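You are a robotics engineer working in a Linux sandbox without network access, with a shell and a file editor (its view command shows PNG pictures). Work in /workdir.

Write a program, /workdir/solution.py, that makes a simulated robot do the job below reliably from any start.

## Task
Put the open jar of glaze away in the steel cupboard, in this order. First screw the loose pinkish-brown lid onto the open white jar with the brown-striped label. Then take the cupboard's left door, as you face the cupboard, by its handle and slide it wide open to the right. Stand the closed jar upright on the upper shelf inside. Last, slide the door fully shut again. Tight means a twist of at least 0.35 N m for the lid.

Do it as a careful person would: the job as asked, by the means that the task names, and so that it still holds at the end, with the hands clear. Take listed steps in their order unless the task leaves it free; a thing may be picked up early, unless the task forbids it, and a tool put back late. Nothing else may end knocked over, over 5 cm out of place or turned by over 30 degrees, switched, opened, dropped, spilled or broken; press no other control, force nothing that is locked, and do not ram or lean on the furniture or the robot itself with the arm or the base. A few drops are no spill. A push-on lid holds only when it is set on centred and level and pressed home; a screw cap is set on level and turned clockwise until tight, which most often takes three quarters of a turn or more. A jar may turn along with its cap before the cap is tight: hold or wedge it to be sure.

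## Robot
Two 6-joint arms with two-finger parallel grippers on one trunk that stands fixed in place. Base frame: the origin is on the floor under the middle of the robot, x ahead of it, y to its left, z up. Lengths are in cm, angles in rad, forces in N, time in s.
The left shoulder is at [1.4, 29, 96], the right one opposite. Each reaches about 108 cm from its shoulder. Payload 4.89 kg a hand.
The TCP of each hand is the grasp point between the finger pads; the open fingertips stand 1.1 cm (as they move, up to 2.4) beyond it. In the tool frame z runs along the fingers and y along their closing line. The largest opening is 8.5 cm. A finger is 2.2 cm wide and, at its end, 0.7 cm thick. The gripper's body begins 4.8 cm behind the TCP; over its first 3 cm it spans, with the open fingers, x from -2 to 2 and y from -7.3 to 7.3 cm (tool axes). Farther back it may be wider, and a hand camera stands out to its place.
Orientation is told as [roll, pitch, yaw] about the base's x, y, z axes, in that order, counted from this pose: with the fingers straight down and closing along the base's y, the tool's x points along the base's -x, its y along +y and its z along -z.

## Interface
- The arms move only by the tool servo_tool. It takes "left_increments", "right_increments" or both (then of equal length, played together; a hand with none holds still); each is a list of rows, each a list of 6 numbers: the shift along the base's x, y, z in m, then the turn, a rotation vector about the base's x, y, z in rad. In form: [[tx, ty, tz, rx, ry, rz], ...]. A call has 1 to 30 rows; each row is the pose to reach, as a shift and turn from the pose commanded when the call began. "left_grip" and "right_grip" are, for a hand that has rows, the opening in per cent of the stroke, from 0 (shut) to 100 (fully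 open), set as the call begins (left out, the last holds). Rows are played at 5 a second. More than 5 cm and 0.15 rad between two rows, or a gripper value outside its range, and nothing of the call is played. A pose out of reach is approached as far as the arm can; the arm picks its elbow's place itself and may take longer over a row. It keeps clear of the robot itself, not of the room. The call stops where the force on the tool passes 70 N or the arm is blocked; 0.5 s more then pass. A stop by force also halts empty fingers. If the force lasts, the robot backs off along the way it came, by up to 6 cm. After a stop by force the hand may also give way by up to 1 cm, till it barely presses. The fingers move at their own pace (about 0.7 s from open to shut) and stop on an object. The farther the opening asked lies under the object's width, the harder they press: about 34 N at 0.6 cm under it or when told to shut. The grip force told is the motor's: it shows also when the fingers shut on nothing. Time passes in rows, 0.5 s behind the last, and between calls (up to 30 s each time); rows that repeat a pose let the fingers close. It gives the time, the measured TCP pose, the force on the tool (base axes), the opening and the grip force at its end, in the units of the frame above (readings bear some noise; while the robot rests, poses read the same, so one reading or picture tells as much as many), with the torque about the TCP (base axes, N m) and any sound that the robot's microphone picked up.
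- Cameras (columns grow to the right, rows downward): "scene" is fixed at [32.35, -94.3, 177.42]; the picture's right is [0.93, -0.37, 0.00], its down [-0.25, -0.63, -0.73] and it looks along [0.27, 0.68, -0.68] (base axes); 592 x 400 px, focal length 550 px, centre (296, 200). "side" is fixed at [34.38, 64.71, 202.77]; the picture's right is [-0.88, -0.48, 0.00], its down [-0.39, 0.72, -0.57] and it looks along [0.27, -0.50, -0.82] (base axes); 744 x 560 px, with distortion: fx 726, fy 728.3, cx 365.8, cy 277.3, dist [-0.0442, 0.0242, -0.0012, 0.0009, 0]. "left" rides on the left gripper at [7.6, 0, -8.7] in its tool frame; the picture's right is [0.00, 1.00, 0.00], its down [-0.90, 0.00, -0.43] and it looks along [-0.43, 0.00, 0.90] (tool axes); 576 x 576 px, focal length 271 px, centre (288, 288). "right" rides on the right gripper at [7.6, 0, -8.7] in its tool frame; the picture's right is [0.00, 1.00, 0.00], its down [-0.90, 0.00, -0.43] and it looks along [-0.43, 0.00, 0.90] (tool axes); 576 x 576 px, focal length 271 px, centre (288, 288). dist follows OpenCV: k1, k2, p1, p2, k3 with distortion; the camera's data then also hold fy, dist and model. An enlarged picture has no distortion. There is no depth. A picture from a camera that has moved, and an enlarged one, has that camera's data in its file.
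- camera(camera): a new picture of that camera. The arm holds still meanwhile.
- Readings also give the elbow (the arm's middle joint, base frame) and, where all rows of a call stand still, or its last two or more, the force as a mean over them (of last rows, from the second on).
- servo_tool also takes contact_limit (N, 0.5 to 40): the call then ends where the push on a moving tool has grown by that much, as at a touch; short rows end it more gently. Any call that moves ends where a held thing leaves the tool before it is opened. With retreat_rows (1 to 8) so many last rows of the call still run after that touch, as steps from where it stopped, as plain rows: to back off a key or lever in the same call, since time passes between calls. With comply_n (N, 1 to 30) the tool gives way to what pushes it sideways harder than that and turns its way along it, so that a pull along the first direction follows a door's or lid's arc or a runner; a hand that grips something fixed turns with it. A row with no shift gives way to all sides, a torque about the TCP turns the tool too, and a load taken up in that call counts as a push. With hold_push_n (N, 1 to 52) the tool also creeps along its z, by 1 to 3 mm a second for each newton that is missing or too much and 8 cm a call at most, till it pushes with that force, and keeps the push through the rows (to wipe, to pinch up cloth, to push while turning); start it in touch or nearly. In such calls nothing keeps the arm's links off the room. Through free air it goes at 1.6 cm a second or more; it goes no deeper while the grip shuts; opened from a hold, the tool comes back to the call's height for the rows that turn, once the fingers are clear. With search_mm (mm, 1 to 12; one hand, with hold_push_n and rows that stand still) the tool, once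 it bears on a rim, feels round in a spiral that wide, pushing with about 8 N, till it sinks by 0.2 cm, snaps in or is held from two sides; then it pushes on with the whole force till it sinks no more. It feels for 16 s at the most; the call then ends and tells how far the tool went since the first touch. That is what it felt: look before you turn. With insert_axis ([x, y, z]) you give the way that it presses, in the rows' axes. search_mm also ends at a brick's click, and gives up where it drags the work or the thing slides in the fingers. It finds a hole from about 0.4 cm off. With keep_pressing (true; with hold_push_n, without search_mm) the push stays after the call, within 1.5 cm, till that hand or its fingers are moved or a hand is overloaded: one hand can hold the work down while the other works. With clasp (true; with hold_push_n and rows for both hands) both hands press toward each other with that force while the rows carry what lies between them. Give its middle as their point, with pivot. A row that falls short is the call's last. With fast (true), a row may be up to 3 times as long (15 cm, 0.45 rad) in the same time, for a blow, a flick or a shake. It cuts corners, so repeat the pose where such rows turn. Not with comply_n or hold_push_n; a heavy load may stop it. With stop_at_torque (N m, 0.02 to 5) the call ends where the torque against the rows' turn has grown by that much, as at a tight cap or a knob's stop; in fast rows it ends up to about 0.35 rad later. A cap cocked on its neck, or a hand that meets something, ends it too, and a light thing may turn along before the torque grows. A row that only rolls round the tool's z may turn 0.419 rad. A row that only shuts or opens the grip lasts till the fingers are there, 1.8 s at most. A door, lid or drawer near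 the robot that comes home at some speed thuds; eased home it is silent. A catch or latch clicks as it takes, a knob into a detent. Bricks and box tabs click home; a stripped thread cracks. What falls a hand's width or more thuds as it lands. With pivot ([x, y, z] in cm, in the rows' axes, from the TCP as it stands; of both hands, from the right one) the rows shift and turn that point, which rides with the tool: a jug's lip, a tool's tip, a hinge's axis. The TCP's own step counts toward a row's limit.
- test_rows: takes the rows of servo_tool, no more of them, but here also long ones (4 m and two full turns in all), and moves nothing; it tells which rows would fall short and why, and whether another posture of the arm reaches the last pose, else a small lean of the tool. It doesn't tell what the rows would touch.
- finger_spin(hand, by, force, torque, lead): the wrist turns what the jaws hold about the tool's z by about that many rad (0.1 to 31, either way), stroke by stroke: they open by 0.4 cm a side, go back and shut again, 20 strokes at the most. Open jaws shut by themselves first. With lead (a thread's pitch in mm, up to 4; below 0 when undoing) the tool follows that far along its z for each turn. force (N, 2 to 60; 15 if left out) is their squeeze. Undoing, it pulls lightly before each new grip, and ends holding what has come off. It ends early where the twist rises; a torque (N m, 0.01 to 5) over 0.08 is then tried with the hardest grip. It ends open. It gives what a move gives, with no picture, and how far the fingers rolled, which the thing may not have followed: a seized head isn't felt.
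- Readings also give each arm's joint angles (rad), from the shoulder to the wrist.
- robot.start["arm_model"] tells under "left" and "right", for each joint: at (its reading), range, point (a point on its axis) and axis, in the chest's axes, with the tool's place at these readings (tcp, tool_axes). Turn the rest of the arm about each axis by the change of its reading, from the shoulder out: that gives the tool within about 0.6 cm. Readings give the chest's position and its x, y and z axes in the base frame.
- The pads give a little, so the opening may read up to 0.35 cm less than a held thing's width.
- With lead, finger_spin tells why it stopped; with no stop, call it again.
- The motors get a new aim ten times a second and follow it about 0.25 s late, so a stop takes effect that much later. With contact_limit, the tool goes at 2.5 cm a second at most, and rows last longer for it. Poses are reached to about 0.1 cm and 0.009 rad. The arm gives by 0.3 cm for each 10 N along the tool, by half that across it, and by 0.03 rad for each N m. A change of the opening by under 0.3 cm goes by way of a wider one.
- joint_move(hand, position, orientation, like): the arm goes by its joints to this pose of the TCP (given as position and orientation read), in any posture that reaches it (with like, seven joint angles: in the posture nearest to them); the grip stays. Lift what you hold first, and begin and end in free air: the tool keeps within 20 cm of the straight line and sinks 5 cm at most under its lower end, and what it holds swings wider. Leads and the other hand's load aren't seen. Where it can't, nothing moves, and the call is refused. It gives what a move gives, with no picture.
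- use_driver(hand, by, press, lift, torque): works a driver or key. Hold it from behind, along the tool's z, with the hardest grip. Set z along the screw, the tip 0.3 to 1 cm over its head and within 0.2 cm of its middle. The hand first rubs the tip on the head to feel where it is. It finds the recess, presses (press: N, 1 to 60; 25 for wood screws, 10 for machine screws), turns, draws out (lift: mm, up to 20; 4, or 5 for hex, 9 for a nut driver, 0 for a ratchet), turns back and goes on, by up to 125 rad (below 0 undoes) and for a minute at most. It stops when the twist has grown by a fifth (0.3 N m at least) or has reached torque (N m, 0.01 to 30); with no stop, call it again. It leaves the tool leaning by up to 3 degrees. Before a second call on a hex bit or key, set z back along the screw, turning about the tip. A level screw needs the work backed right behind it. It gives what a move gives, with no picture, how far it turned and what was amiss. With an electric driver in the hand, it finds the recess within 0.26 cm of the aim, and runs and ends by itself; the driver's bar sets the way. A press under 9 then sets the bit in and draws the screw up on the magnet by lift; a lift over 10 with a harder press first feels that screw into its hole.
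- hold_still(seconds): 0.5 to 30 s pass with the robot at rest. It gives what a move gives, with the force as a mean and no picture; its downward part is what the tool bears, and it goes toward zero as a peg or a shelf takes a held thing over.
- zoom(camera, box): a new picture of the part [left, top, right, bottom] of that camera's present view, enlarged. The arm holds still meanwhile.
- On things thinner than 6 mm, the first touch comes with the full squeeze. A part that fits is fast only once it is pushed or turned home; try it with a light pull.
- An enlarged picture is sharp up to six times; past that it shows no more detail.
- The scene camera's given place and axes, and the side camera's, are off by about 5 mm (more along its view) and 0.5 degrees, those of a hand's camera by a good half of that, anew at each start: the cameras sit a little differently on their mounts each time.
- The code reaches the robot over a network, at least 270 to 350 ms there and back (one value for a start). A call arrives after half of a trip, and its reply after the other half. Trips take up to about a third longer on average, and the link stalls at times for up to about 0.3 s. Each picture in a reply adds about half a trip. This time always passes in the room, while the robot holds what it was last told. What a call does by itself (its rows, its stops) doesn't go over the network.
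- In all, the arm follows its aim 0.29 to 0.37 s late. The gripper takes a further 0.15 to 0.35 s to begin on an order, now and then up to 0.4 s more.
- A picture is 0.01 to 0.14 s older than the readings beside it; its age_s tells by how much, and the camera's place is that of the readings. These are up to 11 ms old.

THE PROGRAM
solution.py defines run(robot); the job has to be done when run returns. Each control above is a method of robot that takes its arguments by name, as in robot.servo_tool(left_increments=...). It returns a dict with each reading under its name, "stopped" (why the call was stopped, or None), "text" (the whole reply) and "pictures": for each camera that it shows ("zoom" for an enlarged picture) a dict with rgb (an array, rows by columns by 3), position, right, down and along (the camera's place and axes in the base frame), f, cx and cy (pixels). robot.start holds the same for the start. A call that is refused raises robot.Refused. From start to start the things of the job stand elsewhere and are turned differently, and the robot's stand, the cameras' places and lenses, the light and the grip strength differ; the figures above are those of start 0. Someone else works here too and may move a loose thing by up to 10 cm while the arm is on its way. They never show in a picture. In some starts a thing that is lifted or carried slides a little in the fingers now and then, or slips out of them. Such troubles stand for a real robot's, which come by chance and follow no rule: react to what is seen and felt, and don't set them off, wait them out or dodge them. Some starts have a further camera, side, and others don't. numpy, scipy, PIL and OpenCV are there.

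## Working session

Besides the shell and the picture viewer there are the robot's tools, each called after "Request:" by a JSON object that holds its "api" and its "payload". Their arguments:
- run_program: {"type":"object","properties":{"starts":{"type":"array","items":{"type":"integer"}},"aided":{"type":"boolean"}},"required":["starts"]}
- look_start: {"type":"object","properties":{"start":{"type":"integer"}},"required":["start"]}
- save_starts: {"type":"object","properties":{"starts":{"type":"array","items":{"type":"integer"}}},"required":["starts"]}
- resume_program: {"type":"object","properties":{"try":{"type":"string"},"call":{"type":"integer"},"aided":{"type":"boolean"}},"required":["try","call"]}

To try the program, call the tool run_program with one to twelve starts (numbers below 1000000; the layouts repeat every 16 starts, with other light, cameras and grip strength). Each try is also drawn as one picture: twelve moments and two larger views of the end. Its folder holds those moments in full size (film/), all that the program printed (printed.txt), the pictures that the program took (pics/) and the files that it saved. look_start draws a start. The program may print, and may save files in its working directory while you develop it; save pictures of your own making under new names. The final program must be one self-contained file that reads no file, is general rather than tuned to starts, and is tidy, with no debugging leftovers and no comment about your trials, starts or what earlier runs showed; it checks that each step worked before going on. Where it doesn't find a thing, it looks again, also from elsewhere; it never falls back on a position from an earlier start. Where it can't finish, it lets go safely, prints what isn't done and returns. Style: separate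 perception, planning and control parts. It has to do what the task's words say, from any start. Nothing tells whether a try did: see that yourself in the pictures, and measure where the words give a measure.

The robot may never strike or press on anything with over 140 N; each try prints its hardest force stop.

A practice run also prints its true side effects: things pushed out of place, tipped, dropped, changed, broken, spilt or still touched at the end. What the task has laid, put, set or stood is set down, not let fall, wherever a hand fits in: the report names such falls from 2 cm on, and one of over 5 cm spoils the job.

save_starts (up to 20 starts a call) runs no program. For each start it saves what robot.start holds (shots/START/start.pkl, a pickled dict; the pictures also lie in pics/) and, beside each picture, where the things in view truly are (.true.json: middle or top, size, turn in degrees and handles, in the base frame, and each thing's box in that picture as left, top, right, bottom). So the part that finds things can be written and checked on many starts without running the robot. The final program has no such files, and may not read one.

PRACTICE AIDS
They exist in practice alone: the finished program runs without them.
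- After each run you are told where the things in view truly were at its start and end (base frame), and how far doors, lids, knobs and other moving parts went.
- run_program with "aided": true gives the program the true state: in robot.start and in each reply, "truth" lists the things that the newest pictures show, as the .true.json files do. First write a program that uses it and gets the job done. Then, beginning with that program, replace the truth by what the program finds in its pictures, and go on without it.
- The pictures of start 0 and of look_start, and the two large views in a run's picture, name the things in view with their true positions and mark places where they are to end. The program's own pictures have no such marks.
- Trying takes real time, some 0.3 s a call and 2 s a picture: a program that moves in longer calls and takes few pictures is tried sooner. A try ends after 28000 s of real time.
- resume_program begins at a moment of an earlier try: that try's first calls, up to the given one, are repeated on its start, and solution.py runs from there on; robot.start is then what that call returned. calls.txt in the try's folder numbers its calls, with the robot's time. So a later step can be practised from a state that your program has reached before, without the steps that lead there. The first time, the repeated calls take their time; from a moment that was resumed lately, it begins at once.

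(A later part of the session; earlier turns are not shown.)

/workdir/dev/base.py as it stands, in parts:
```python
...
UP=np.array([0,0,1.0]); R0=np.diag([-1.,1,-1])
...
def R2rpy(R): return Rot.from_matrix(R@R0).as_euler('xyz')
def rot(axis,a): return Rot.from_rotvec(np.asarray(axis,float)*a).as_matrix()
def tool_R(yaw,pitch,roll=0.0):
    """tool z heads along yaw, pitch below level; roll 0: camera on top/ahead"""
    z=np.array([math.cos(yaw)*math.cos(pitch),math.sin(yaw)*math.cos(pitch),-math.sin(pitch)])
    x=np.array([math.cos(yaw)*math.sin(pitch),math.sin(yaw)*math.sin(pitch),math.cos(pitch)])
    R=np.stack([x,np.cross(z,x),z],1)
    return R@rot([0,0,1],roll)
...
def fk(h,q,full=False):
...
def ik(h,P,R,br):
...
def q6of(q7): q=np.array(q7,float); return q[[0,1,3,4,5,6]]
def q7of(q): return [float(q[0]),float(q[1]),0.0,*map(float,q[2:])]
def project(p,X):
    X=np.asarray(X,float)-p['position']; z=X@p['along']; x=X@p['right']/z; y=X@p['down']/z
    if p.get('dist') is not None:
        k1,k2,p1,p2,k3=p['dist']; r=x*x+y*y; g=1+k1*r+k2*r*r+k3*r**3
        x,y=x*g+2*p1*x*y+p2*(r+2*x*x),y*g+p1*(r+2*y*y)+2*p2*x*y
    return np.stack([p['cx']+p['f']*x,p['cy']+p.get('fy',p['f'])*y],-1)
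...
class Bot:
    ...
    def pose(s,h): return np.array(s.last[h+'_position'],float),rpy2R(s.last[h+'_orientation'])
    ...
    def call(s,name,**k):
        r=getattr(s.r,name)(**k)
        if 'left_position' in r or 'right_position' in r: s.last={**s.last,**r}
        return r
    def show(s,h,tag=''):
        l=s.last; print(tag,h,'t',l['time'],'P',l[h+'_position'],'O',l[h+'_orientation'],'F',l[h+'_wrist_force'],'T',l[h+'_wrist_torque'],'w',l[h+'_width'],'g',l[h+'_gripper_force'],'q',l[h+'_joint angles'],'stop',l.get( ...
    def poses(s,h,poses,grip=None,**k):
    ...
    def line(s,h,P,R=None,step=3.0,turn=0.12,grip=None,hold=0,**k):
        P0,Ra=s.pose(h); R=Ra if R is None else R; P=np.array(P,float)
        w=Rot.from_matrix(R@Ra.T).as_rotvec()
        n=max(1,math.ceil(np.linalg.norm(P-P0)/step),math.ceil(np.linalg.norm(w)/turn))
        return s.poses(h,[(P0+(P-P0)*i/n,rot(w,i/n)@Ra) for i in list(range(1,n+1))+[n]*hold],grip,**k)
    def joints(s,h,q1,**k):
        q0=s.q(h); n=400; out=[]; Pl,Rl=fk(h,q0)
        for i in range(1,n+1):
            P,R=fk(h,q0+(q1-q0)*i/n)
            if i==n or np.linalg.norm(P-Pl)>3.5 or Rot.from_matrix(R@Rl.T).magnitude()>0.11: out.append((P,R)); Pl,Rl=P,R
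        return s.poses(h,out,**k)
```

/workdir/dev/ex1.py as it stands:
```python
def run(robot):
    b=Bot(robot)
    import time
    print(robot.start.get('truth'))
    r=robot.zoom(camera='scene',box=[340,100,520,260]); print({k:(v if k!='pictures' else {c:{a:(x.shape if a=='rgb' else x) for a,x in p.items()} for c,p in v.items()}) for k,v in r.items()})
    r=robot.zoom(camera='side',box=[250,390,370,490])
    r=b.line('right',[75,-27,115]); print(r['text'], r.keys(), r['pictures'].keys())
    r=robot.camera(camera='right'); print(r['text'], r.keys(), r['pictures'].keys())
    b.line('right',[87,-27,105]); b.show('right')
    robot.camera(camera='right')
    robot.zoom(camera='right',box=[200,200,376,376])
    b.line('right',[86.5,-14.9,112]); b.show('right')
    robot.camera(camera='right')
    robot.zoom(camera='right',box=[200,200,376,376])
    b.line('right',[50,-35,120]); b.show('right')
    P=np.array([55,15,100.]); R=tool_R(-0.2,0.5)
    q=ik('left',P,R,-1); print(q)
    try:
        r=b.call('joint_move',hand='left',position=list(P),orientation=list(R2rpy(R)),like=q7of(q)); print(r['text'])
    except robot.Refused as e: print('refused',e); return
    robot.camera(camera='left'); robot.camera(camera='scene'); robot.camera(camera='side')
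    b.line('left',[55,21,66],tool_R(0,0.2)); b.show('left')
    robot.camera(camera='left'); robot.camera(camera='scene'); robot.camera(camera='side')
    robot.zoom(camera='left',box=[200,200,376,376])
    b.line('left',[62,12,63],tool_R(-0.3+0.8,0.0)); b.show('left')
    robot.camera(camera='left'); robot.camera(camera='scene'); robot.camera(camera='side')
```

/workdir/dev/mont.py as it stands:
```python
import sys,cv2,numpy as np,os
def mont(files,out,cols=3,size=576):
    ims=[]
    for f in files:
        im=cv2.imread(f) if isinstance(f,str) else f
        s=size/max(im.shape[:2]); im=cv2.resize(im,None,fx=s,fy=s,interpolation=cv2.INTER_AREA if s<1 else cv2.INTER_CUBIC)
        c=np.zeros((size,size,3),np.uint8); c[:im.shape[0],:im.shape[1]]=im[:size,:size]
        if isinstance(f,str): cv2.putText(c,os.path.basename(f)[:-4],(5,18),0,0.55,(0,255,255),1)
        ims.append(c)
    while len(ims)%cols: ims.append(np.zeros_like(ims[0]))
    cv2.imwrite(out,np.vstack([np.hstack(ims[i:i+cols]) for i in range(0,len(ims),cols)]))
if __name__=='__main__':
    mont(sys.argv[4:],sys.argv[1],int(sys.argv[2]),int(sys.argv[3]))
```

Request:
{"api": "resume_program", "payload": {"try": "005_start5", "call": 37, "aided": true}}

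```text
start 5: the program ran to its end; ended at 96 s after 28 calls; force stops 0; side effects: none; picture: runs/007_start5/film.png
truly, at the start (base frame, cm): glaze jar middle [74.0, -16.0, 95.6], turned -13.0 degrees; left glaze cupboard sliding door middle [74.2, -3.4, 52.8], slid to 0.0 (shut 0.0, open 44.0)
truly, at the end (base frame, cm): glaze jar middle [74.3, -16.1, 95.6], turned -75.0 degrees; left glaze cupboard sliding door middle [74.2, -3.4, 52.8], slid to 0.0 (shut 0.0, open 44.0); lid middle [74.3, -16.1, 100.9], turned 48.0 degrees; lid middle [103.0, -18.6, 100.9], turned -90.0 degrees; kiln wash jar middle [103.0, -18.6, 95.6], turned -90.0 degrees; rinsing bowl middle [86.0, 12.0, 93.6], turned 180.0 degrees; measuring jug middle [113.0, -0.6, 97.2], turned -120.0 degrees
truly, parts that move: left glaze cupboard sliding door slides from 0 (shut) to 440 (open) mm: 0 at the start, 0 to 0 on the way, 0 at the end
 6.44 g 31.9 q [0.183, 0.552, 0.0, 1.176, 1.756, 1.583, -1.127] stop None
[]
[('glaze jar', [74.1, -16.1, 95.6], -28.0, 0), ('lid', [74.1, -16.1, 100.9], 96.0, 0)]
turn2 right t 75.9 P [74.04, -16.04, 102.16] O [-0.035, -0.002, 1.161] F [-2.0, -1.9, 31.1] T [-0.04, 0.33, 0.26] w 6.44 g 32.1 q [0.185, 0.552, 0.0, 1.176, 1.759, 1.588, -0.976] stop None
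[]
[('glaze jar', [74.1, -16.0, 95.6], -36.0, 0), ('lid', [74.1, -16.0, 100.9], 88.0, 0)]
turn3 right t 78.5 P [74.12, -15.99, 102.16] O [-0.037, -0.003, 1.01] F [-1.5, 0.5, 29.4] T [-0.08, 0.06, 0.28] w 6.44 g 32.0 q [0.187, 0.557, 0.0, 1.171, 1.756, 1.592, -0.824] stop None
[]
[('glaze jar', [74.2, -16.0, 95.6], -45.0, 0), ('lid', [74.2, -16.0, 100.9], 79.0, 0)]
turn4 right t 81.2 P [74.13, -16.0, 102.15] O [-0.037, -0.007, 0.858] F [-0.9, -1.3, 29.7] T [-0.08, 0.11, 0.3] w 6.44 g 31.2 q [0.188, 0.557, 0.0, 1.169, 1.752, 1.595, -0.672] stop None
[]
[('glaze jar', [74.2, -16.0, 95.6], -53.0, 0), ('lid', [74.2, -16.0, 100.9], 71.0, 0)]
turn5 right t 83.8 P [74.12, -15.98, 102.15] O [-0.037, -0.005, 0.712] F [-0.6, -1.3, 30.4] T [-0.03, 0.09, 0.26] w 6.44 g 31.3 q [0.188, 0.56, 0.0, 1.162, 1.745, 1.599, -0.524] stop None
[]
[('glaze jar', [74.2, -16.0, 95.6], -61.0, 0), ('lid', [74.2, -16.0, 100.9], 62.0, 0)]
turn6 right t 86.5 P [74.15, -15.96, 102.14] O [-0.035, -0.01, 0.56] F [-0.1, -0.9, 30.5] T [-0.03, 0.1, 0.28] w 6.44 g 32.1 q [0.19, 0.562, 0.0, 1.161, 1.745, 1.599, -0.37] stop None
[]
[('glaze jar', [74.2, -16.0, 95.6], -70.0, 0), ('lid', [74.2, -16.0, 100.9], 54.0, 0)]
turn7 right t 89.1 P [74.18, -15.97, 101.13] O [-0.019, -0.019, 0.405] F [-2.1, 0.8, 41.1] T [0.47, 0.13, 0.17] w 6.33 g 29.9 q [0.185, 0.565, 0.0, 1.182, 1.768, 1.587, -0.222] stop None
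[]
[('glaze jar', [74.2, -16.0, 95.6], -72.0, 0), ('lid', [74.2, -16.0, 100.9], 50.0, 0)]
STOP stopped in row 3 (right hand): the held thing left the tool; the commanded pose is now the measured one
turn8 right t 91.0 P [74.19, -16.03, 101.0] O [-0.014, -0.016, 0.347] F [-0.8, 0.6, 2.7] T [0.15, 0.07, 0.0] w 6.37 g 31.1 q [0.183, 0.565, 0.0, 1.182, 1.765, 1.581, -0.164] stop stopped in row 3 (right hand): the held thing left the tool; the commanded pose is now the measured one
['stopped in row 3 (right hand): the held thing left the tool; the commanded pose is now the measured one']
[('glaze jar', [74.3, -16.1, 95.7], -75.0, 0), ('lid', [74.3, -16.0, 100.9], 48.0, 0)]
[('glaze jar', [74.3, -16.1, 95.6], -75.0, 0), ('lid', [74.3, -16.1, 100.9], 48.0, 0)]
```

```bash
cd /workdir/dev; cat > ex4.py <<'EOF'
def run(robot):
    b=Bot(robot); h='right'
    def tr():
        r2=b.call('camera',camera=h); o=[(t['name'],t['centre'],t.get('yaw'),t.get('tilt')) for t in r2['truth'] if t['name'] in('lid','glaze jar') and t['centre'][0]<100]; print(o); return o
    def txt(r): print([l for l in r['text'].split('\n') if not l.startswith(('left','right','chest','time'))])
    b.show(h); o=tr(); J=np.array(o[0][1])
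    R=rot(UP,2.0)@R0
    b.joints(h,ik(h,np.array([J[0],J[1],108]),R,1),grip=52)
    b.line(h,[J[0],J[1],104.5],R,hold=2); b.show(h)
    b.line(h,[J[0],J[1],102.5],R,step=0.15,contact_limit=4); b.show(h,'touch')
    for i in range(5):
        P,R=b.pose(h)
        r=b.poses(h,[(P,rot(UP,-0.05*k)@R) for k in (0,0,0,1,2,3,4,4,4)],hold_push_n=[30,40,52,52,52][i],keep_pressing=True); b.show(h,f'turn{i}'); txt(r)
        tr()
        if r['stopped']: break
    P,R=b.pose(h)
    b.line(h,P+[0,0,8],R); o=tr(); J=np.array(o[0][1]); b.show(h)
    b.line(h,[J[0]-10,J[1]-15,115],R,grip=100)
    g='left'
    P=np.array([50,10,102.]); Rg=tool_R(-0.5,0.25); q=ik(g,P,Rg,-1)
    b.call('joint_move',hand=g,position=list(P),orientation=list(R2rpy(Rg)),like=q7of(q))
    G=np.array([J[0],J[1],95.0])
    b.line(g,G-12*Rg[:,2],Rg,hold=2); b.call('camera',camera=g)
    b.line(g,G+0.5*Rg[:,2],Rg,step=1,contact_limit=5,hold=2); b.show(g); b.call('camera',camera=g)
    P,_=b.pose(g); b.line(g,P,Rg,grip=0,hold=5); b.show(g); b.call('camera',camera=g)
    R=rot(UP,1.2)@R0
    b.line(h,[J[0],J[1],108],R,hold=1); o=tr(); J=np.array(o[0][1])
    b.line(h,[J[0],J[1],102.1],R,step=0.5,contact_limit=5,hold=2); b.show(h)
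    P,_=b.pose(h); b.line(h,P,R,grip=0,hold=5); b.show(h); b.call('camera',camera='scene'); b.call('camera',camera='side');b.call('camera',camera=g)
    for i in range(10):
        P,R=b.pose(h)
        r=b.call('servo_tool',right_increments=[[0,0,0,0,0,-0.04*k] for k in (1,2,3,3,3)]); b.show(h,f'turn{i}'); print(b.last['left_wrist_torque']); txt(r)
        tr()
        if r['stopped']: break
EOF
cat base.py ex4.py > ../solution.py
```

```text
(no output)
```

Request:
{"api": "resume_program", "payload": {"try": "005_start5", "call": 39, "aided": true}}

```text
start 5: the program ran to its end; ended at 147 s after 52 calls; force stops 0; side effects: glaze jar is still touched; glaze jar/cap is still touched; picture: runs/008_start5/film.png
truly, at the start (base frame, cm): glaze jar middle [74.0, -16.0, 95.6], turned -13.0 degrees; left glaze cupboard sliding door middle [74.2, -3.4, 52.8], slid to 0.0 (shut 0.0, open 44.0)
truly, at the end (base frame, cm): glaze jar middle [74.5, -16.1, 95.7], turned -108.0 degrees; left glaze cupboard sliding door middle [74.2, -3.4, 52.8], slid to 0.0 (shut 0.0, open 44.0); lid middle [74.5, -16.1, 100.9], turned -1.0 degrees; kiln wash jar middle [103.0, -18.6, 95.6], turned -90.0 degrees; lid middle [103.0, -18.6, 100.9], turned -90.0 degrees; rinsing bowl middle [86.0, 12.0, 93.6], turned 180.0 degrees; measuring jug middle [113.0, -0.6, 97.2], turned -120.0 degrees; kiln wash pot middle [117.0, -16.6, 94.3], turned 180.0 degrees
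truly, parts that move: left glaze cupboard sliding door slides from 0 (shut) to 440 (open) mm: 0 at the start, 0 to 0 on the way, 0 at the end
5, 1.677, 1.569, -0.817] stop None
[0.03, -0.02, -0.95]
[]
[('glaze jar', [74.5, -16.1, 95.6], -62.0, 0), ('lid', [74.5, -16.1, 100.9], 44.0, 0)]
turn2 right t 128.5 P [74.45, -16.07, 103.17] O [0.003, 0.004, 0.871] F [-3.7, 1.8, 1.7] T [0.16, 0.27, 0.99] w 6.36 g 31.5 q [0.178, 0.574, 0.0, 1.105, 1.676, 1.571, -0.693] stop None
[0.03, -0.05, -0.96]
[]
[('glaze jar', [74.5, -16.0, 95.7], -68.0, 0), ('lid', [74.5, -16.0, 100.9], 39.0, 0)]
turn3 right t 131.6 P [74.49, -16.15, 103.19] O [-0.002, 0.0, 0.745] F [0.5, -0.9, 0.7] T [0.02, 0.18, 0.84] w 6.36 g 31.2 q [0.178, 0.572, 0.0, 1.11, 1.682, 1.573, -0.569] stop None
[-0.17, -0.25, -0.87]
[]
[('glaze jar', [74.6, -16.1, 95.7], -75.0, 0), ('lid', [74.6, -16.1, 100.9], 32.0, 0)]
turn4 right t 134.0 P [74.54, -16.09, 103.18] O [-0.002, 0.0, 0.655] F [-0.5, 0.5, 2.3] T [-0.01, -0.03, 1.78] w 6.3 g 31.3 q [0.178, 0.574, 0.0, 1.107, 1.681, 1.573, -0.476] stop None
[0.02, 0.04, -1.82]
[]
[('glaze jar', [74.5, -16.1, 95.7], -78.0, 0), ('lid', [74.5, -16.1, 100.9], 29.0, 0)]
turn5 right t 136.4 P [74.54, -16.09, 103.17] O [0.002, 0.0, 0.538] F [0.0, 1.9, 0.4] T [0.08, 0.03, 1.72] w 6.41 g 31.5 q [0.176, 0.574, 0.0, 1.107, 1.679, 1.569, -0.36] stop None
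[0.07, 0.02, -1.73]
[]
[('glaze jar', [74.5, -16.1, 95.7], -81.0, 0), ('lid', [74.5, -16.1, 100.9], 25.0, 0)]
turn6 right t 138.9 P [74.48, -16.03, 103.14] O [0.003, -0.004, 0.408] F [-0.8, 3.4, 2.8] T [0.15, 0.1, 1.58] w 6.41 g 31.5 q [0.178, 0.571, 0.0, 1.114, 1.686, 1.567, -0.23] stop None
[0.04, -0.1, -1.53]
[]
[('glaze jar', [74.4, -16.0, 95.7], -88.0, 0), ('lid', [74.4, -16.0, 100.9], 19.0, 0)]
turn7 right t 141.3 P [74.52, -16.07, 103.16] O [0.007, -0.002, 0.269] F [-1.1, 3.8, 2.7] T [0.21, 0.15, 1.04] w 6.41 g 32.1 q [0.176, 0.572, 0.0, 1.11, 1.684, 1.564, -0.094] stop None
[0.05, -0.19, -1.04]
[]
[('glaze jar', [74.4, -16.0, 95.7], -96.0, 1), ('lid', [74.5, -16.1, 100.9], 11.0, 0)]
turn8 right t 143.8 P [74.59, -16.09, 103.17] O [0.0, -0.003, 0.148] F [1.2, 1.0, 0.8] T [0.01, -0.06, 0.84] w 6.41 g 31.8 q [0.178, 0.572, 0.0, 1.11, 1.686, 1.571, 0.028] stop None
[0.03, -0.07, -0.89]
[]
[('glaze jar', [74.5, -16.1, 95.7], -102.0, 0), ('lid', [74.5, -16.1, 100.9], 4.0, 0)]
turn9 right t 146.2 P [74.59, -16.11, 103.15] O [0.0, -0.002, 0.051] F [0.2, 1.3, 2.6] T [0.02, 0.04, 1.58] w 6.41 g 31.6 q [0.178, 0.572, 0.0, 1.11, 1.684, 1.571, 0.126] stop None
[-0.02, -0.02, -1.58]
[]
[('glaze jar', [74.5, -16.1, 95.7], -108.0, 0), ('lid', [74.5, -16.1, 100.9], -1.0, 0)]
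```

```bash
cd /workdir/runs/008_start5; cut -c1-170 printed.txt | grep -v '^\[\]' | sed 's/ q \[.*//'
```

```text
 right t 58.8 P [74.12, -15.93, 110.02] O [0.009, 0.007, -2.387] F [-0.2, -0.5, -0.5] T [0.01, 0.02, 0.0] w 8.52 g 0.0
[('glaze jar', [74.1, -16.0, 95.6], -19.0, 0), ('lid', [74.1, -16.0, 100.9], 112.0, 0)]
 right t 70.4 P [74.03, -15.96, 104.55] O [-0.005, 0.0, 2.0] F [-0.4, -0.4, 0.5] T [-0.04, -0.02, 0.01] w 4.43 g 0.0
STOP stopped in row 8 (right hand): the force on the tool changed by as much as was asked; the commanded pose now lies on the row's line, as far along as the tool got
touch right t 72.8 P [74.14, -16.03, 103.86] O [-0.004, 0.0, 2.0] F [-0.2, 0.5, 1.4] T [0.01, 0.03, 0.0] w 4.43 g 0.0
turn0 right t 75.6 P [74.13, -16.0, 103.75] O [-0.009, -0.002, 1.812] F [-1.3, 1.4, 29.9] T [-0.01, 0.06, 0.25] w 4.6 g 7.5
[('glaze jar', [74.1, -15.9, 95.6], -23.0, 0), ('lid', [74.1, -15.9, 100.9], 102.0, 0)]
turn1 right t 78.9 P [74.15, -15.93, 103.71] O [-0.015, -0.005, 1.616] F [-1.5, 0.3, 40.6] T [-0.07, 0.01, 0.36] w 4.8 g 12.4
[('glaze jar', [74.3, -15.9, 95.6], -31.0, 0), ('lid', [74.3, -15.9, 100.9], 91.0, 0)]
turn2 right t 82.1 P [74.22, -15.86, 103.62] O [-0.028, -0.007, 1.415] F [-2.2, 2.5, 53.3] T [-0.09, -0.12, 0.44] w 5.0 g 18.4
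[('glaze jar', [74.4, -15.8, 95.6], -38.0, 0), ('lid', [74.4, -15.8, 100.9], 79.0, 0)]
turn3 right t 85.4 P [74.36, -15.93, 103.58] O [-0.035, -0.011, 1.215] F [3.1, 0.2, 52.7] T [-0.29, -0.34, 0.43] w 5.07 g 20.6
[('glaze jar', [74.6, -16.0, 95.6], -49.0, 0), ('lid', [74.6, -16.0, 100.9], 68.0, 0)]
turn4 right t 89.4 P [74.35, -16.01, 103.6] O [-0.035, -0.01, 1.005] F [2.1, -2.3, 51.9] T [-0.32, -0.18, 0.21] w 5.0 g 22.2
[('glaze jar', [74.6, -16.1, 95.6], -60.0, 0), ('lid', [74.6, -16.1, 100.9], 56.0, 0)]
STOP stopped in row 3 (right hand): the held thing left the tool; the commanded pose is now the measured one
[('glaze jar', [74.5, -16.1, 95.6], -61.0, 0), ('lid', [74.5, -16.1, 100.9], 56.0, 0)]
 right t 91.4 P [74.16, -15.99, 105.14] O [0.0, -0.002, 1.0] F [0.7, 0.2, -0.4] T [-0.02, 0.08, 0.01] w 4.38 g 0.0
 left t 108.6 P [74.94, -16.28, 94.9] O [-0.007, 1.321, 2.637] F [0.1, 0.1, 0.3] T [-0.01, 0.03, -0.02] w 8.51 g 0.1
 left t 111.3 P [74.88, -16.27, 94.99] O [0.009, 1.321, 2.644] F [-0.4, 1.0, 0.7] T [0.04, -0.02, -0.01] w 7.52 g 31.8
[('glaze jar', [74.5, -16.1, 95.6], -60.0, 0), ('lid', [74.5, -16.1, 100.9], 56.0, 0)]
STOP stopped in row 12 (right hand): the force on the tool changed by as much as was asked (hand on the other arm); the commanded pose now lies on the row's line, as far 
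 right t 118.1 P [74.59, -16.15, 103.09] O [0.002, 0.0, 1.197] F [-0.6, 0.0, -0.3] T [0.01, -0.01, 0.03] w 8.53 g 0.1
 right t 120.2 P [74.49, -16.07, 103.16] O [0.005, 0.0, 1.199] F [-2.3, 1.1, 2.2] T [0.06, 0.11, 0.01] w 6.42 g 31.6
turn0 right t 123.7 P [74.47, -16.09, 103.16] O [0.004, 0.0, 1.103] F [-2.6, 1.7, 3.3] T [0.05, 0.24, 0.66] w 6.42 g 32.4
[0.2, 0.13, -0.57]
[('glaze jar', [74.5, -16.1, 95.6], -62.0, 0), ('lid', [74.5, -16.1, 100.9], 50.0, 0)]
turn1 right t 126.1 P [74.48, -16.09, 103.15] O [0.004, 0.002, 0.993] F [-3.3, 1.1, 0.7] T [0.16, 0.21, 1.01] w 6.42 g 31.9
[0.03, -0.02, -0.95]
[('glaze jar', [74.5, -16.1, 95.6], -62.0, 0), ('lid', [74.5, -16.1, 100.9], 44.0, 0)]
turn2 right t 128.5 P [74.45, -16.07, 103.17] O [0.003, 0.004, 0.871] F [-3.7, 1.8, 1.7] T [0.16, 0.27, 0.99] w 6.36 g 31.5
[0.03, -0.05, -0.96]
[('glaze jar', [74.5, -16.0, 95.7], -68.0, 0), ('lid', [74.5, -16.0, 100.9], 39.0, 0)]
turn3 right t 131.6 P [74.49, -16.15, 103.19] O [-0.002, 0.0, 0.745] F [0.5, -0.9, 0.7] T [0.02, 0.18, 0.84] w 6.36 g 31.2
[-0.17, -0.25, -0.87]
[('glaze jar', [74.6, -16.1, 95.7], -75.0, 0), ('lid', [74.6, -16.1, 100.9], 32.0, 0)]
turn4 right t 134.0 P [74.54, -16.09, 103.18] O [-0.002, 0.0, 0.655] F [-0.5, 0.5, 2.3] T [-0.01, -0.03, 1.78] w 6.3 g 31.3
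[0.02, 0.04, -1.82]
[('glaze jar', [74.5, -16.1, 95.7], -78.0, 0), ('lid', [74.5, -16.1, 100.9], 29.0, 0)]
turn5 right t 136.4 P [74.54, -16.09, 103.17] O [0.002, 0.0, 0.538] F [0.0, 1.9, 0.4] T [0.08, 0.03, 1.72] w 6.41 g 31.5
[0.07, 0.02, -1.73]
[('glaze jar', [74.5, -16.1, 95.7], -81.0, 0), ('lid', [74.5, -16.1, 100.9], 25.0, 0)]
turn6 right t 138.9 P [74.48, -16.03, 103.14] O [0.003, -0.004, 0.408] F [-0.8, 3.4, 2.8] T [0.15, 0.1, 1.58] w 6.41 g 31.5
[0.04, -0.1, -1.53]
[('glaze jar', [74.4, -16.0, 95.7], -88.0, 0), ('lid', [74.4, -16.0, 100.9], 19.0, 0)]
turn7 right t 141.3 P [74.52, -16.07, 103.16] O [0.007, -0.002, 0.269] F [-1.1, 3.8, 2.7] T [0.21, 0.15, 1.04] w 6.41 g 32.1
[0.05, -0.19, -1.04]
[('glaze jar', [74.4, -16.0, 95.7], -96.0, 1), ('lid', [74.5, -16.1, 100.9], 11.0, 0)]
turn8 right t 143.8 P [74.59, -16.09, 103.17] O [0.0, -0.003, 0.148] F [1.2, 1.0, 0.8] T [0.01, -0.06, 0.84] w 6.41 g 31.8
[0.03, -0.07, -0.89]
[('glaze jar', [74.5, -16.1, 95.7], -102.0, 0), ('lid', [74.5, -16.1, 100.9], 4.0, 0)]
turn9 right t 146.2 P [74.59, -16.11, 103.15] O [0.0, -0.002, 0.051] F [0.2, 1.3, 2.6] T [0.02, 0.04, 1.58] w 6.41 g 31.6
[-0.02, -0.02, -1.58]
[('glaze jar', [74.5, -16.1, 95.7], -108.0, 0), ('lid', [74.5, -16.1, 100.9], -1.0, 0)]
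```

```bash
cd /workdir/dev; cat > data.py <<'EOF'
from base import *
import os
def start(i): return pickle.load(open(f'/workdir/shots/{i}/start.pkl','rb'))
def truth(i):
    th={}
    for f in glob.glob(f'/workdir/shots/{i}/pics/*.true.json'):
        for t in json.load(open(f))['things']: th[t['name']]=t
    return th
def cup(i):
    t=truth(i%16)['left glaze cupboard sliding door']; a=t['axis']; yaw=math.atan2(a[0],-a[1])
    return np.array([t['centre'][0],t['centre'][1],0]),rot(UP,yaw),yaw
def pic(path):
    p=json.load(open(path[:-4]+'.json')); p={k:(np.array(v) if isinstance(v,list) else v) for k,v in p.items()}
    p['rgb']=cv2.imread(path)[...,::-1].copy(); return p
def sample(p,X):
    uv=project(p,X).astype(np.float32)-0.5; ok=((X-p['position'])@p['along']>1)&(uv[...,0]>0)&(uv[...,1]>0)&(uv[...,0]<p['rgb'].shape[1]-1)&(uv[...,1]<p['rgb'].shape[0]-1)
    im=cv2.remap(p['rgb'],uv[...,0],uv[...,1],cv2.INTER_LINEAR).astype(np.float32); im[~ok]=np.nan
    return im
EOF
cat > t1.py <<'EOF'
from data import *
import warnings; warnings.simplefilter('ignore')
def grid(im,a0,b0,sa,sb,k):
    im=np.nan_to_num(im).clip(0,255).astype(np.uint8)[...,::-1].copy()
    for a in range(-150,150,10):
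        r=int(round((a-a0)*sa*k))
        if 0<=r<im.shape[0]: cv2.line(im,(0,r),(14,r),(0,255,255)); cv2.putText(im,str(a),(16,r+4),0,0.4,(0,255,255))
        c=int(round((a-b0)*sb*k))
        if 0<=c<im.shape[1]: cv2.line(im,(c,0),(c,14),(0,255,255)); cv2.putText(im,str(a),(c-8,26),0,0.4,(0,255,255))
    return im
k=8
U,V=np.meshgrid(65-np.arange(80*k)/k,45-np.arange(150*k)/k,indexing='ij')
tops=[];fr=[]
Z,V2=np.meshgrid(95-np.arange(95*k)/k,45-np.arange(150*k)/k,indexing='ij')
for i in range(16):
    s=start(i); o,R,_=cup(i)
    for c in ['scene','side']:
        p=s['pictures'][c]
        tops.append(sample(p,np.stack([U,V,0*U+90],-1)@R.T+o).astype(np.float16))
        if (R.T@(p['position']-o))[0]<-55: fr.append(sample(p,np.stack([0*Z-0.8,V2,Z],-1)@R.T+o).astype(np.float16))
a=grid(np.nanmedian(tops,0).astype(np.float32)*1.4,65,45,-1,-1,k); b=grid(np.nanmedian(fr,0).astype(np.float32)*1.8,95,45,-1,-1,k)
cv2.imwrite('../view/m.png',np.vstack([a,b]))
EOF
python3 t1.py
```

```text
(no output)
```

View /workdir/view/m.png

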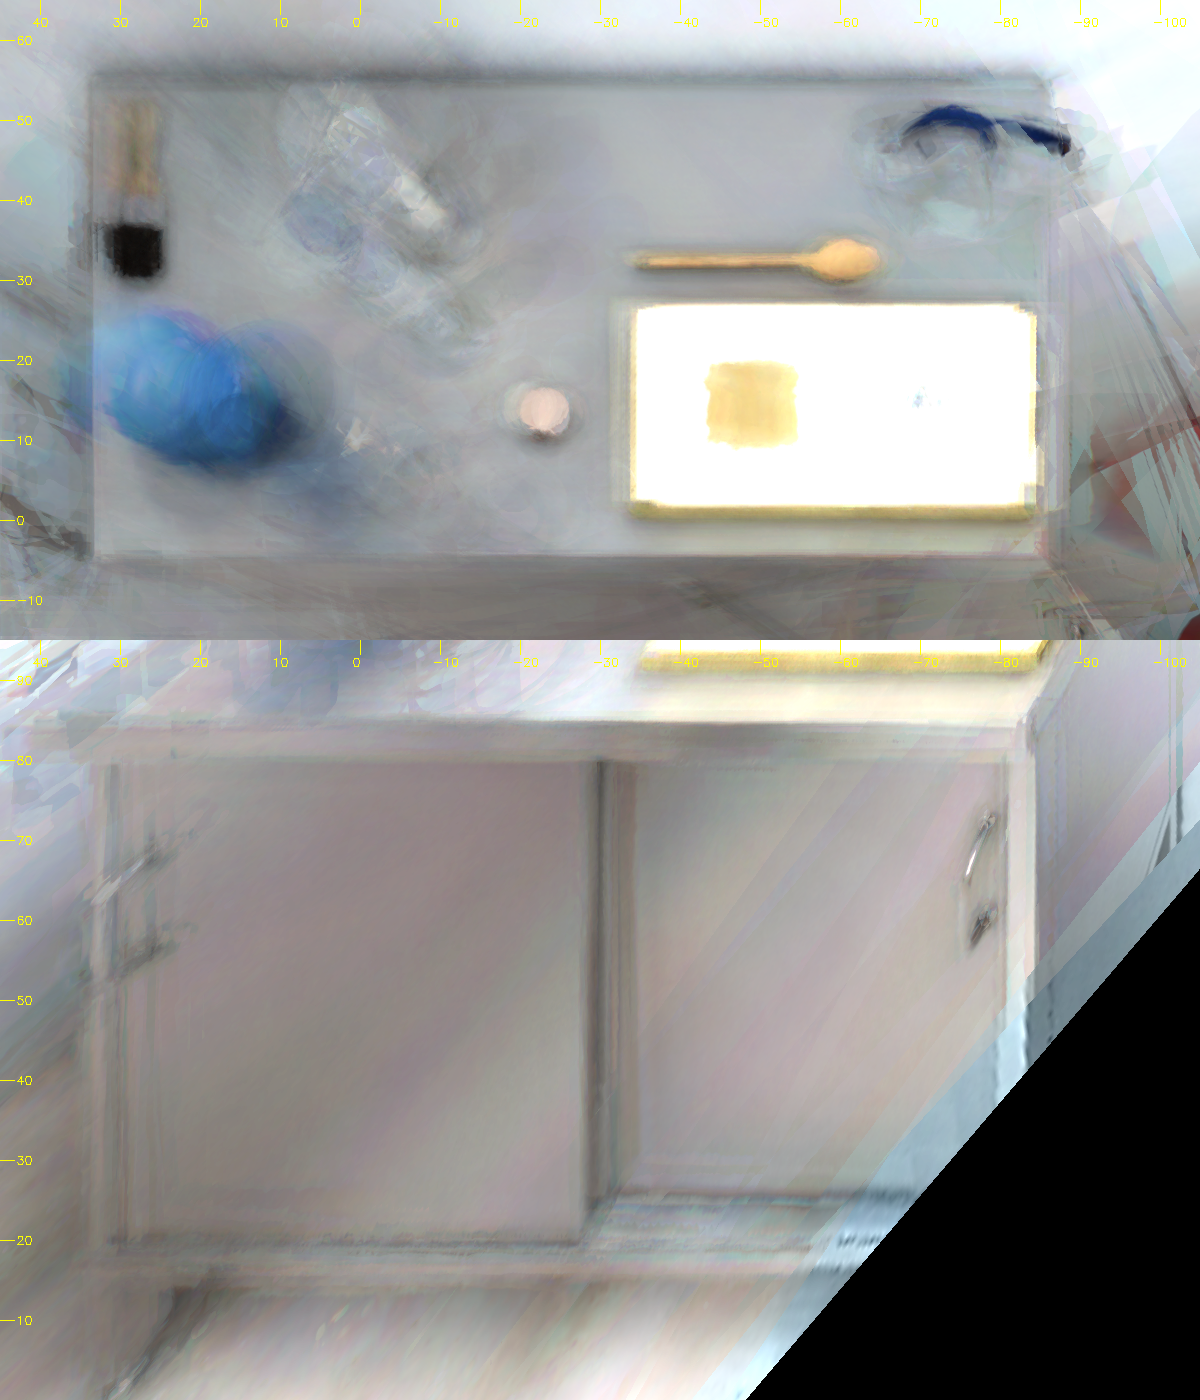

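```bash
cd /workdir/dev; cat >> data.py <<'EOF'
def cupf(i):
    o,R,yaw=cup(i); return o+R@np.array([-4.2,33.4,0]),R,yaw
EOF
cat > t2.py <<'EOF'
from data import *
def grads(p):
    g=np.log(cv2.cvtColor(p['rgb'],cv2.COLOR_RGB2GRAY).astype(np.float32)+10); g=cv2.GaussianBlur(g,(0,0),0.8)
    return cv2.Sobel(g,cv2.CV_32F,1,0)/8,cv2.Sobel(g,cv2.CV_32F,0,1)/8
def acc(pics,mk,ts,d):
    tot=0;cnt=0
    for p,o,R in pics:
        gx,gy=grads(p)
        for t in ts:
            X=mk(t)@R.T+o; a=project(p,X); b=project(p,X+R@d); e=b-a; e/=np.linalg.norm(e,axis=-1,keepdims=True)+1e-9
            a=a.astype(np.float32)-0.5; ok=((X-p['position'])@p['along']>1)&(a[...,0]>0)&(a[...,1]>0)&(a[...,0]<gx.shape[1]-1)&(a[...,1]<gx.shape[0]-1)
            sx=cv2.remap(gx,a[...,0],a[...,1],1); sy=cv2.remap(gy,a[...,0],a[...,1],1)
            v=np.abs(sx*e[...,1]-sy*e[...,0])-2*np.abs(sx*e[...,0]+sy*e[...,1])
            tot=tot+np.clip(v,0,0.05)*ok; cnt=cnt+ok
    return tot/(cnt+len(ts)*2)
def lab(m,a0,b0,k,sa,sb,st=5):
    im=cv2.applyColorMap((255*m/m.max()).astype(np.uint8),cv2.COLORMAP_INFERNO)
    for a in range(-150,150,st):
        r=int(round((a-a0)*sa*k))
        if 0<=r<im.shape[0]: cv2.line(im,(0,r),(8,r),(255,255,0)); cv2.putText(im,str(a),(10,r+4),0,0.4,(255,255,0))
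        c=int(round((a-b0)*sb*k))
        if 0<=c<im.shape[1]: cv2.line(im,(c,0),(c,8),(255,255,0)); cv2.putText(im,str(a),(c-8,20),0,0.4,(255,255,0))
    return im
shut=[];opn=[]
for i in range(16):
    s=start(i); o,R,_=cupf(i)
    shut+=[(s['pictures'][c],o,R) for c in s['pictures']]
o,R,_=cupf(0)
near=[(pic(f'../runs/003_start0/pics/{n}.png'),o,R) for n in ['015_left','019_left','024_left','022_zoom','002_zoom']]+[(pic(f'../runs/005_start5/pics/057_left.png'),o,R)]
opn=[(pic(f'../runs/005_start5/pics/{n}.png'),o,R) for n in ['066_left','071_left','075_left','077_left','080_left','072_scene','073_side']]
k=10
Z,U=np.meshgrid(94-np.arange(94*k)/k,-6+np.arange(26*k)/k,indexing='ij')
A=acc(shut,lambda t:np.stack([U,0*U+t,Z],-1),np.arange(-58,-8,7.),np.array([0,0.1,0]))
B=acc(opn,lambda t:np.stack([U,0*U+t,Z],-1),np.arange(-44,-8,2.),np.array([0,0.1,0]))
k2=12
U2,V2=np.meshgrid(15-np.arange(20*k2)/k2,4-np.arange(72*k2)/k2,indexing='ij')
C=acc(shut,lambda t:np.stack([U2,V2,0*U2+t],-1),np.arange(25,80,6.),np.array([0,0,0.1]))
D=acc(near,lambda t:np.stack([U2,V2,0*U2+t],-1),np.arange(45,80,2.),np.array([0,0,0.1]))
E=acc(opn,lambda t:np.stack([U2,V2,0*U2+t],-1),np.arange(45,80,2.),np.array([0,0,0.1]))
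r=np.vstack([lab(x,15,4,k2,-1,-1) for x in (C,D,E)]); r=np.vstack([r,np.zeros((940-r.shape[0],r.shape[1],3),np.uint8)])
cv2.imwrite('../view/m.png',np.hstack([lab(A,94,-6,k,-1,1),lab(B,94,-6,k,-1,1),r]))
EOF
python3 t2.py
```

```text
(no output)
```

View /workdir/view/m.png

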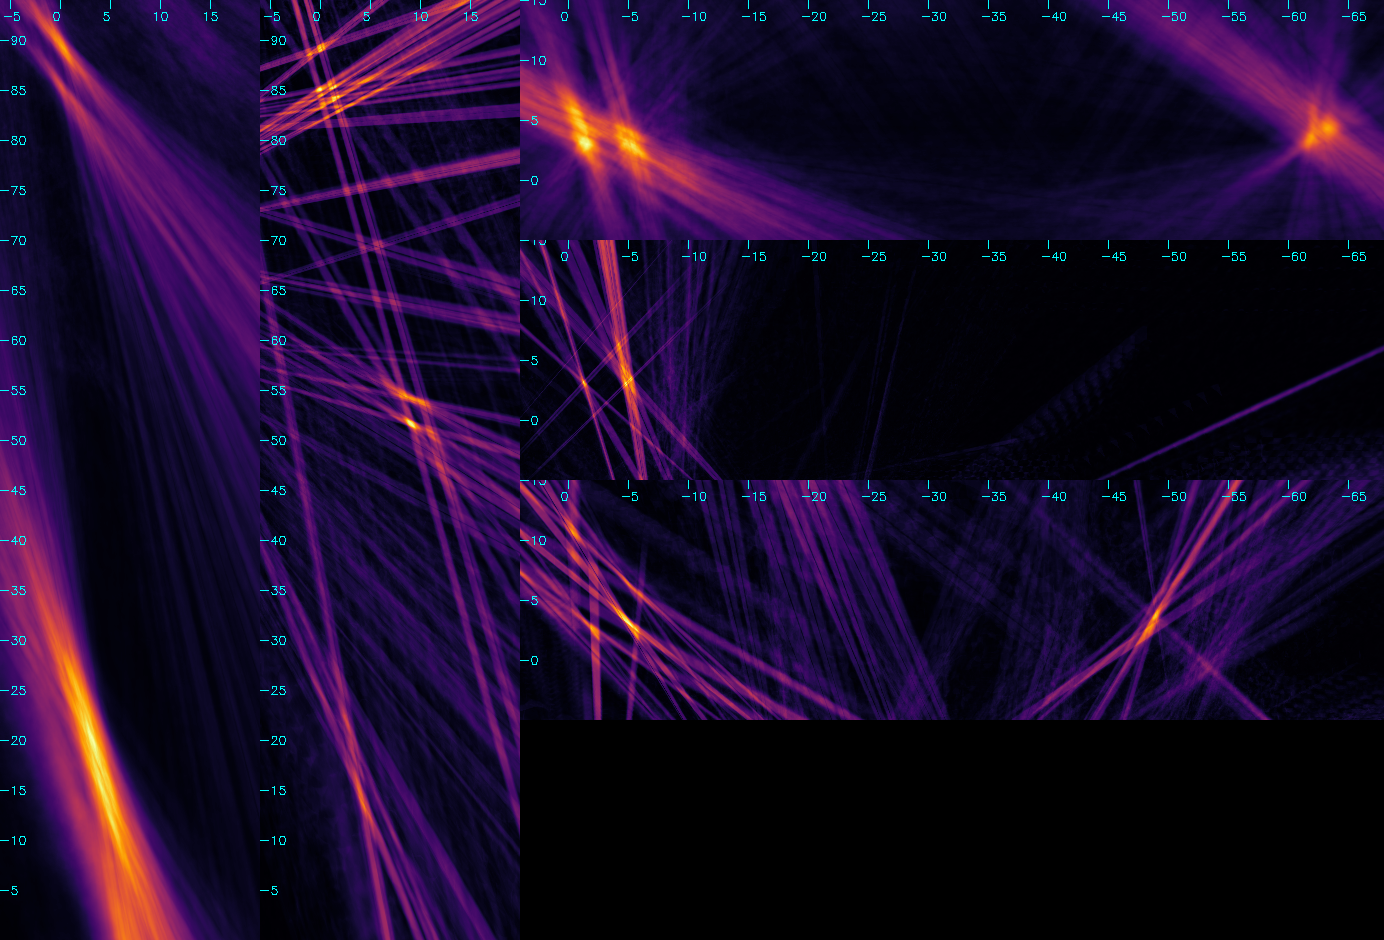

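```bash
cd /workdir/dev; cat > t3.py <<'EOF'
from data import *
from mont import mont
def caps(h,q):
    f=fk(h,q,True); B,E,W1,W2,W,n,e,P,R=[f[k] for k in 'B E W1 W2 W n e P R'.split()]; t=R[:,2]
    L=[(B-[0,0,12],B+[0,0,3],6.2),(B,B+15*n,6.2),(B+13.8*n,E+13.8*n,4.6),(E+15.5*n,E+1*n,6.2),(E+.7*n,W1+.7*n,4.0),(W1-2*n,W2,4.2),(W2-2.5*e,W,4.2),(W-2.5*t,P-9*t,4.2)]
    L+=[(P+R@[7.9,0,-9.6],)*2+(2.3,),(P+R@[-4.8,0,-11],)*2+(2.6,)]
    return L
def draw(p,s,o,Rc,k=2,crop=None):
    im=cv2.resize(p['rgb'][...,::-1],None,fx=k,fy=k,interpolation=cv2.INTER_CUBIC); im=(255*(im/255.)**0.6).astype(np.uint8)
    def line(a,b,c):
        X=np.linspace(a,b,30); X=X[(X-p['position'])@p['along']>3]
        if len(X)>1: cv2.polylines(im,[(project(p,X)*k).astype(np.int32)],False,c,1)
    def box(lo,hi,c,T=lambda x:x):
        import itertools
        for i in range(3):
            for a,b in itertools.product((0,1),(0,1)):
                A=np.zeros(3);j,l=(i+1)%3,(i+2)%3; A[j]=(lo,hi)[a][j];A[l]=(lo,hi)[b][l];Bq=A.copy();A[i]=lo[i];Bq[i]=hi[i]; line(T(A),T(Bq),c)
    for h in ['left','right']:
        for a,b,r in caps(h,q6of(s[h+'_joint angles'])):
            for X in (a,b):
                z=(X-p['position'])@p['along']
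                if z>5: cv2.circle(im,tuple((project(p,X)*k).astype(int)),int(k*r*p['f']/z),(0,0,255),1)
    box([-10,-53,76],[16,53,80],(0,255,0)); box([-8,-8,0],[8,8,76],(0,255,0)); box([-7,-3,80],[-1,3,150],(0,255,0))
    box([0,-120,86],[60,0,90],(255,255,0),lambda x:Rc@x+o); box([-100,40,0],[62,40,90],(255,0,255),lambda x:Rc@x+o)
    return im
ims=[]
for i,c in [(14,'scene'),(12,'side'),(9,'scene'),(0,'left')]:
    s=start(i); o,R,_=cupf(i); ims.append(draw(s['pictures'][c],s,o,R))
mont(ims,'../view/m.png',2,900)
EOF
python3 t3.py
```

```text
(no output)
```

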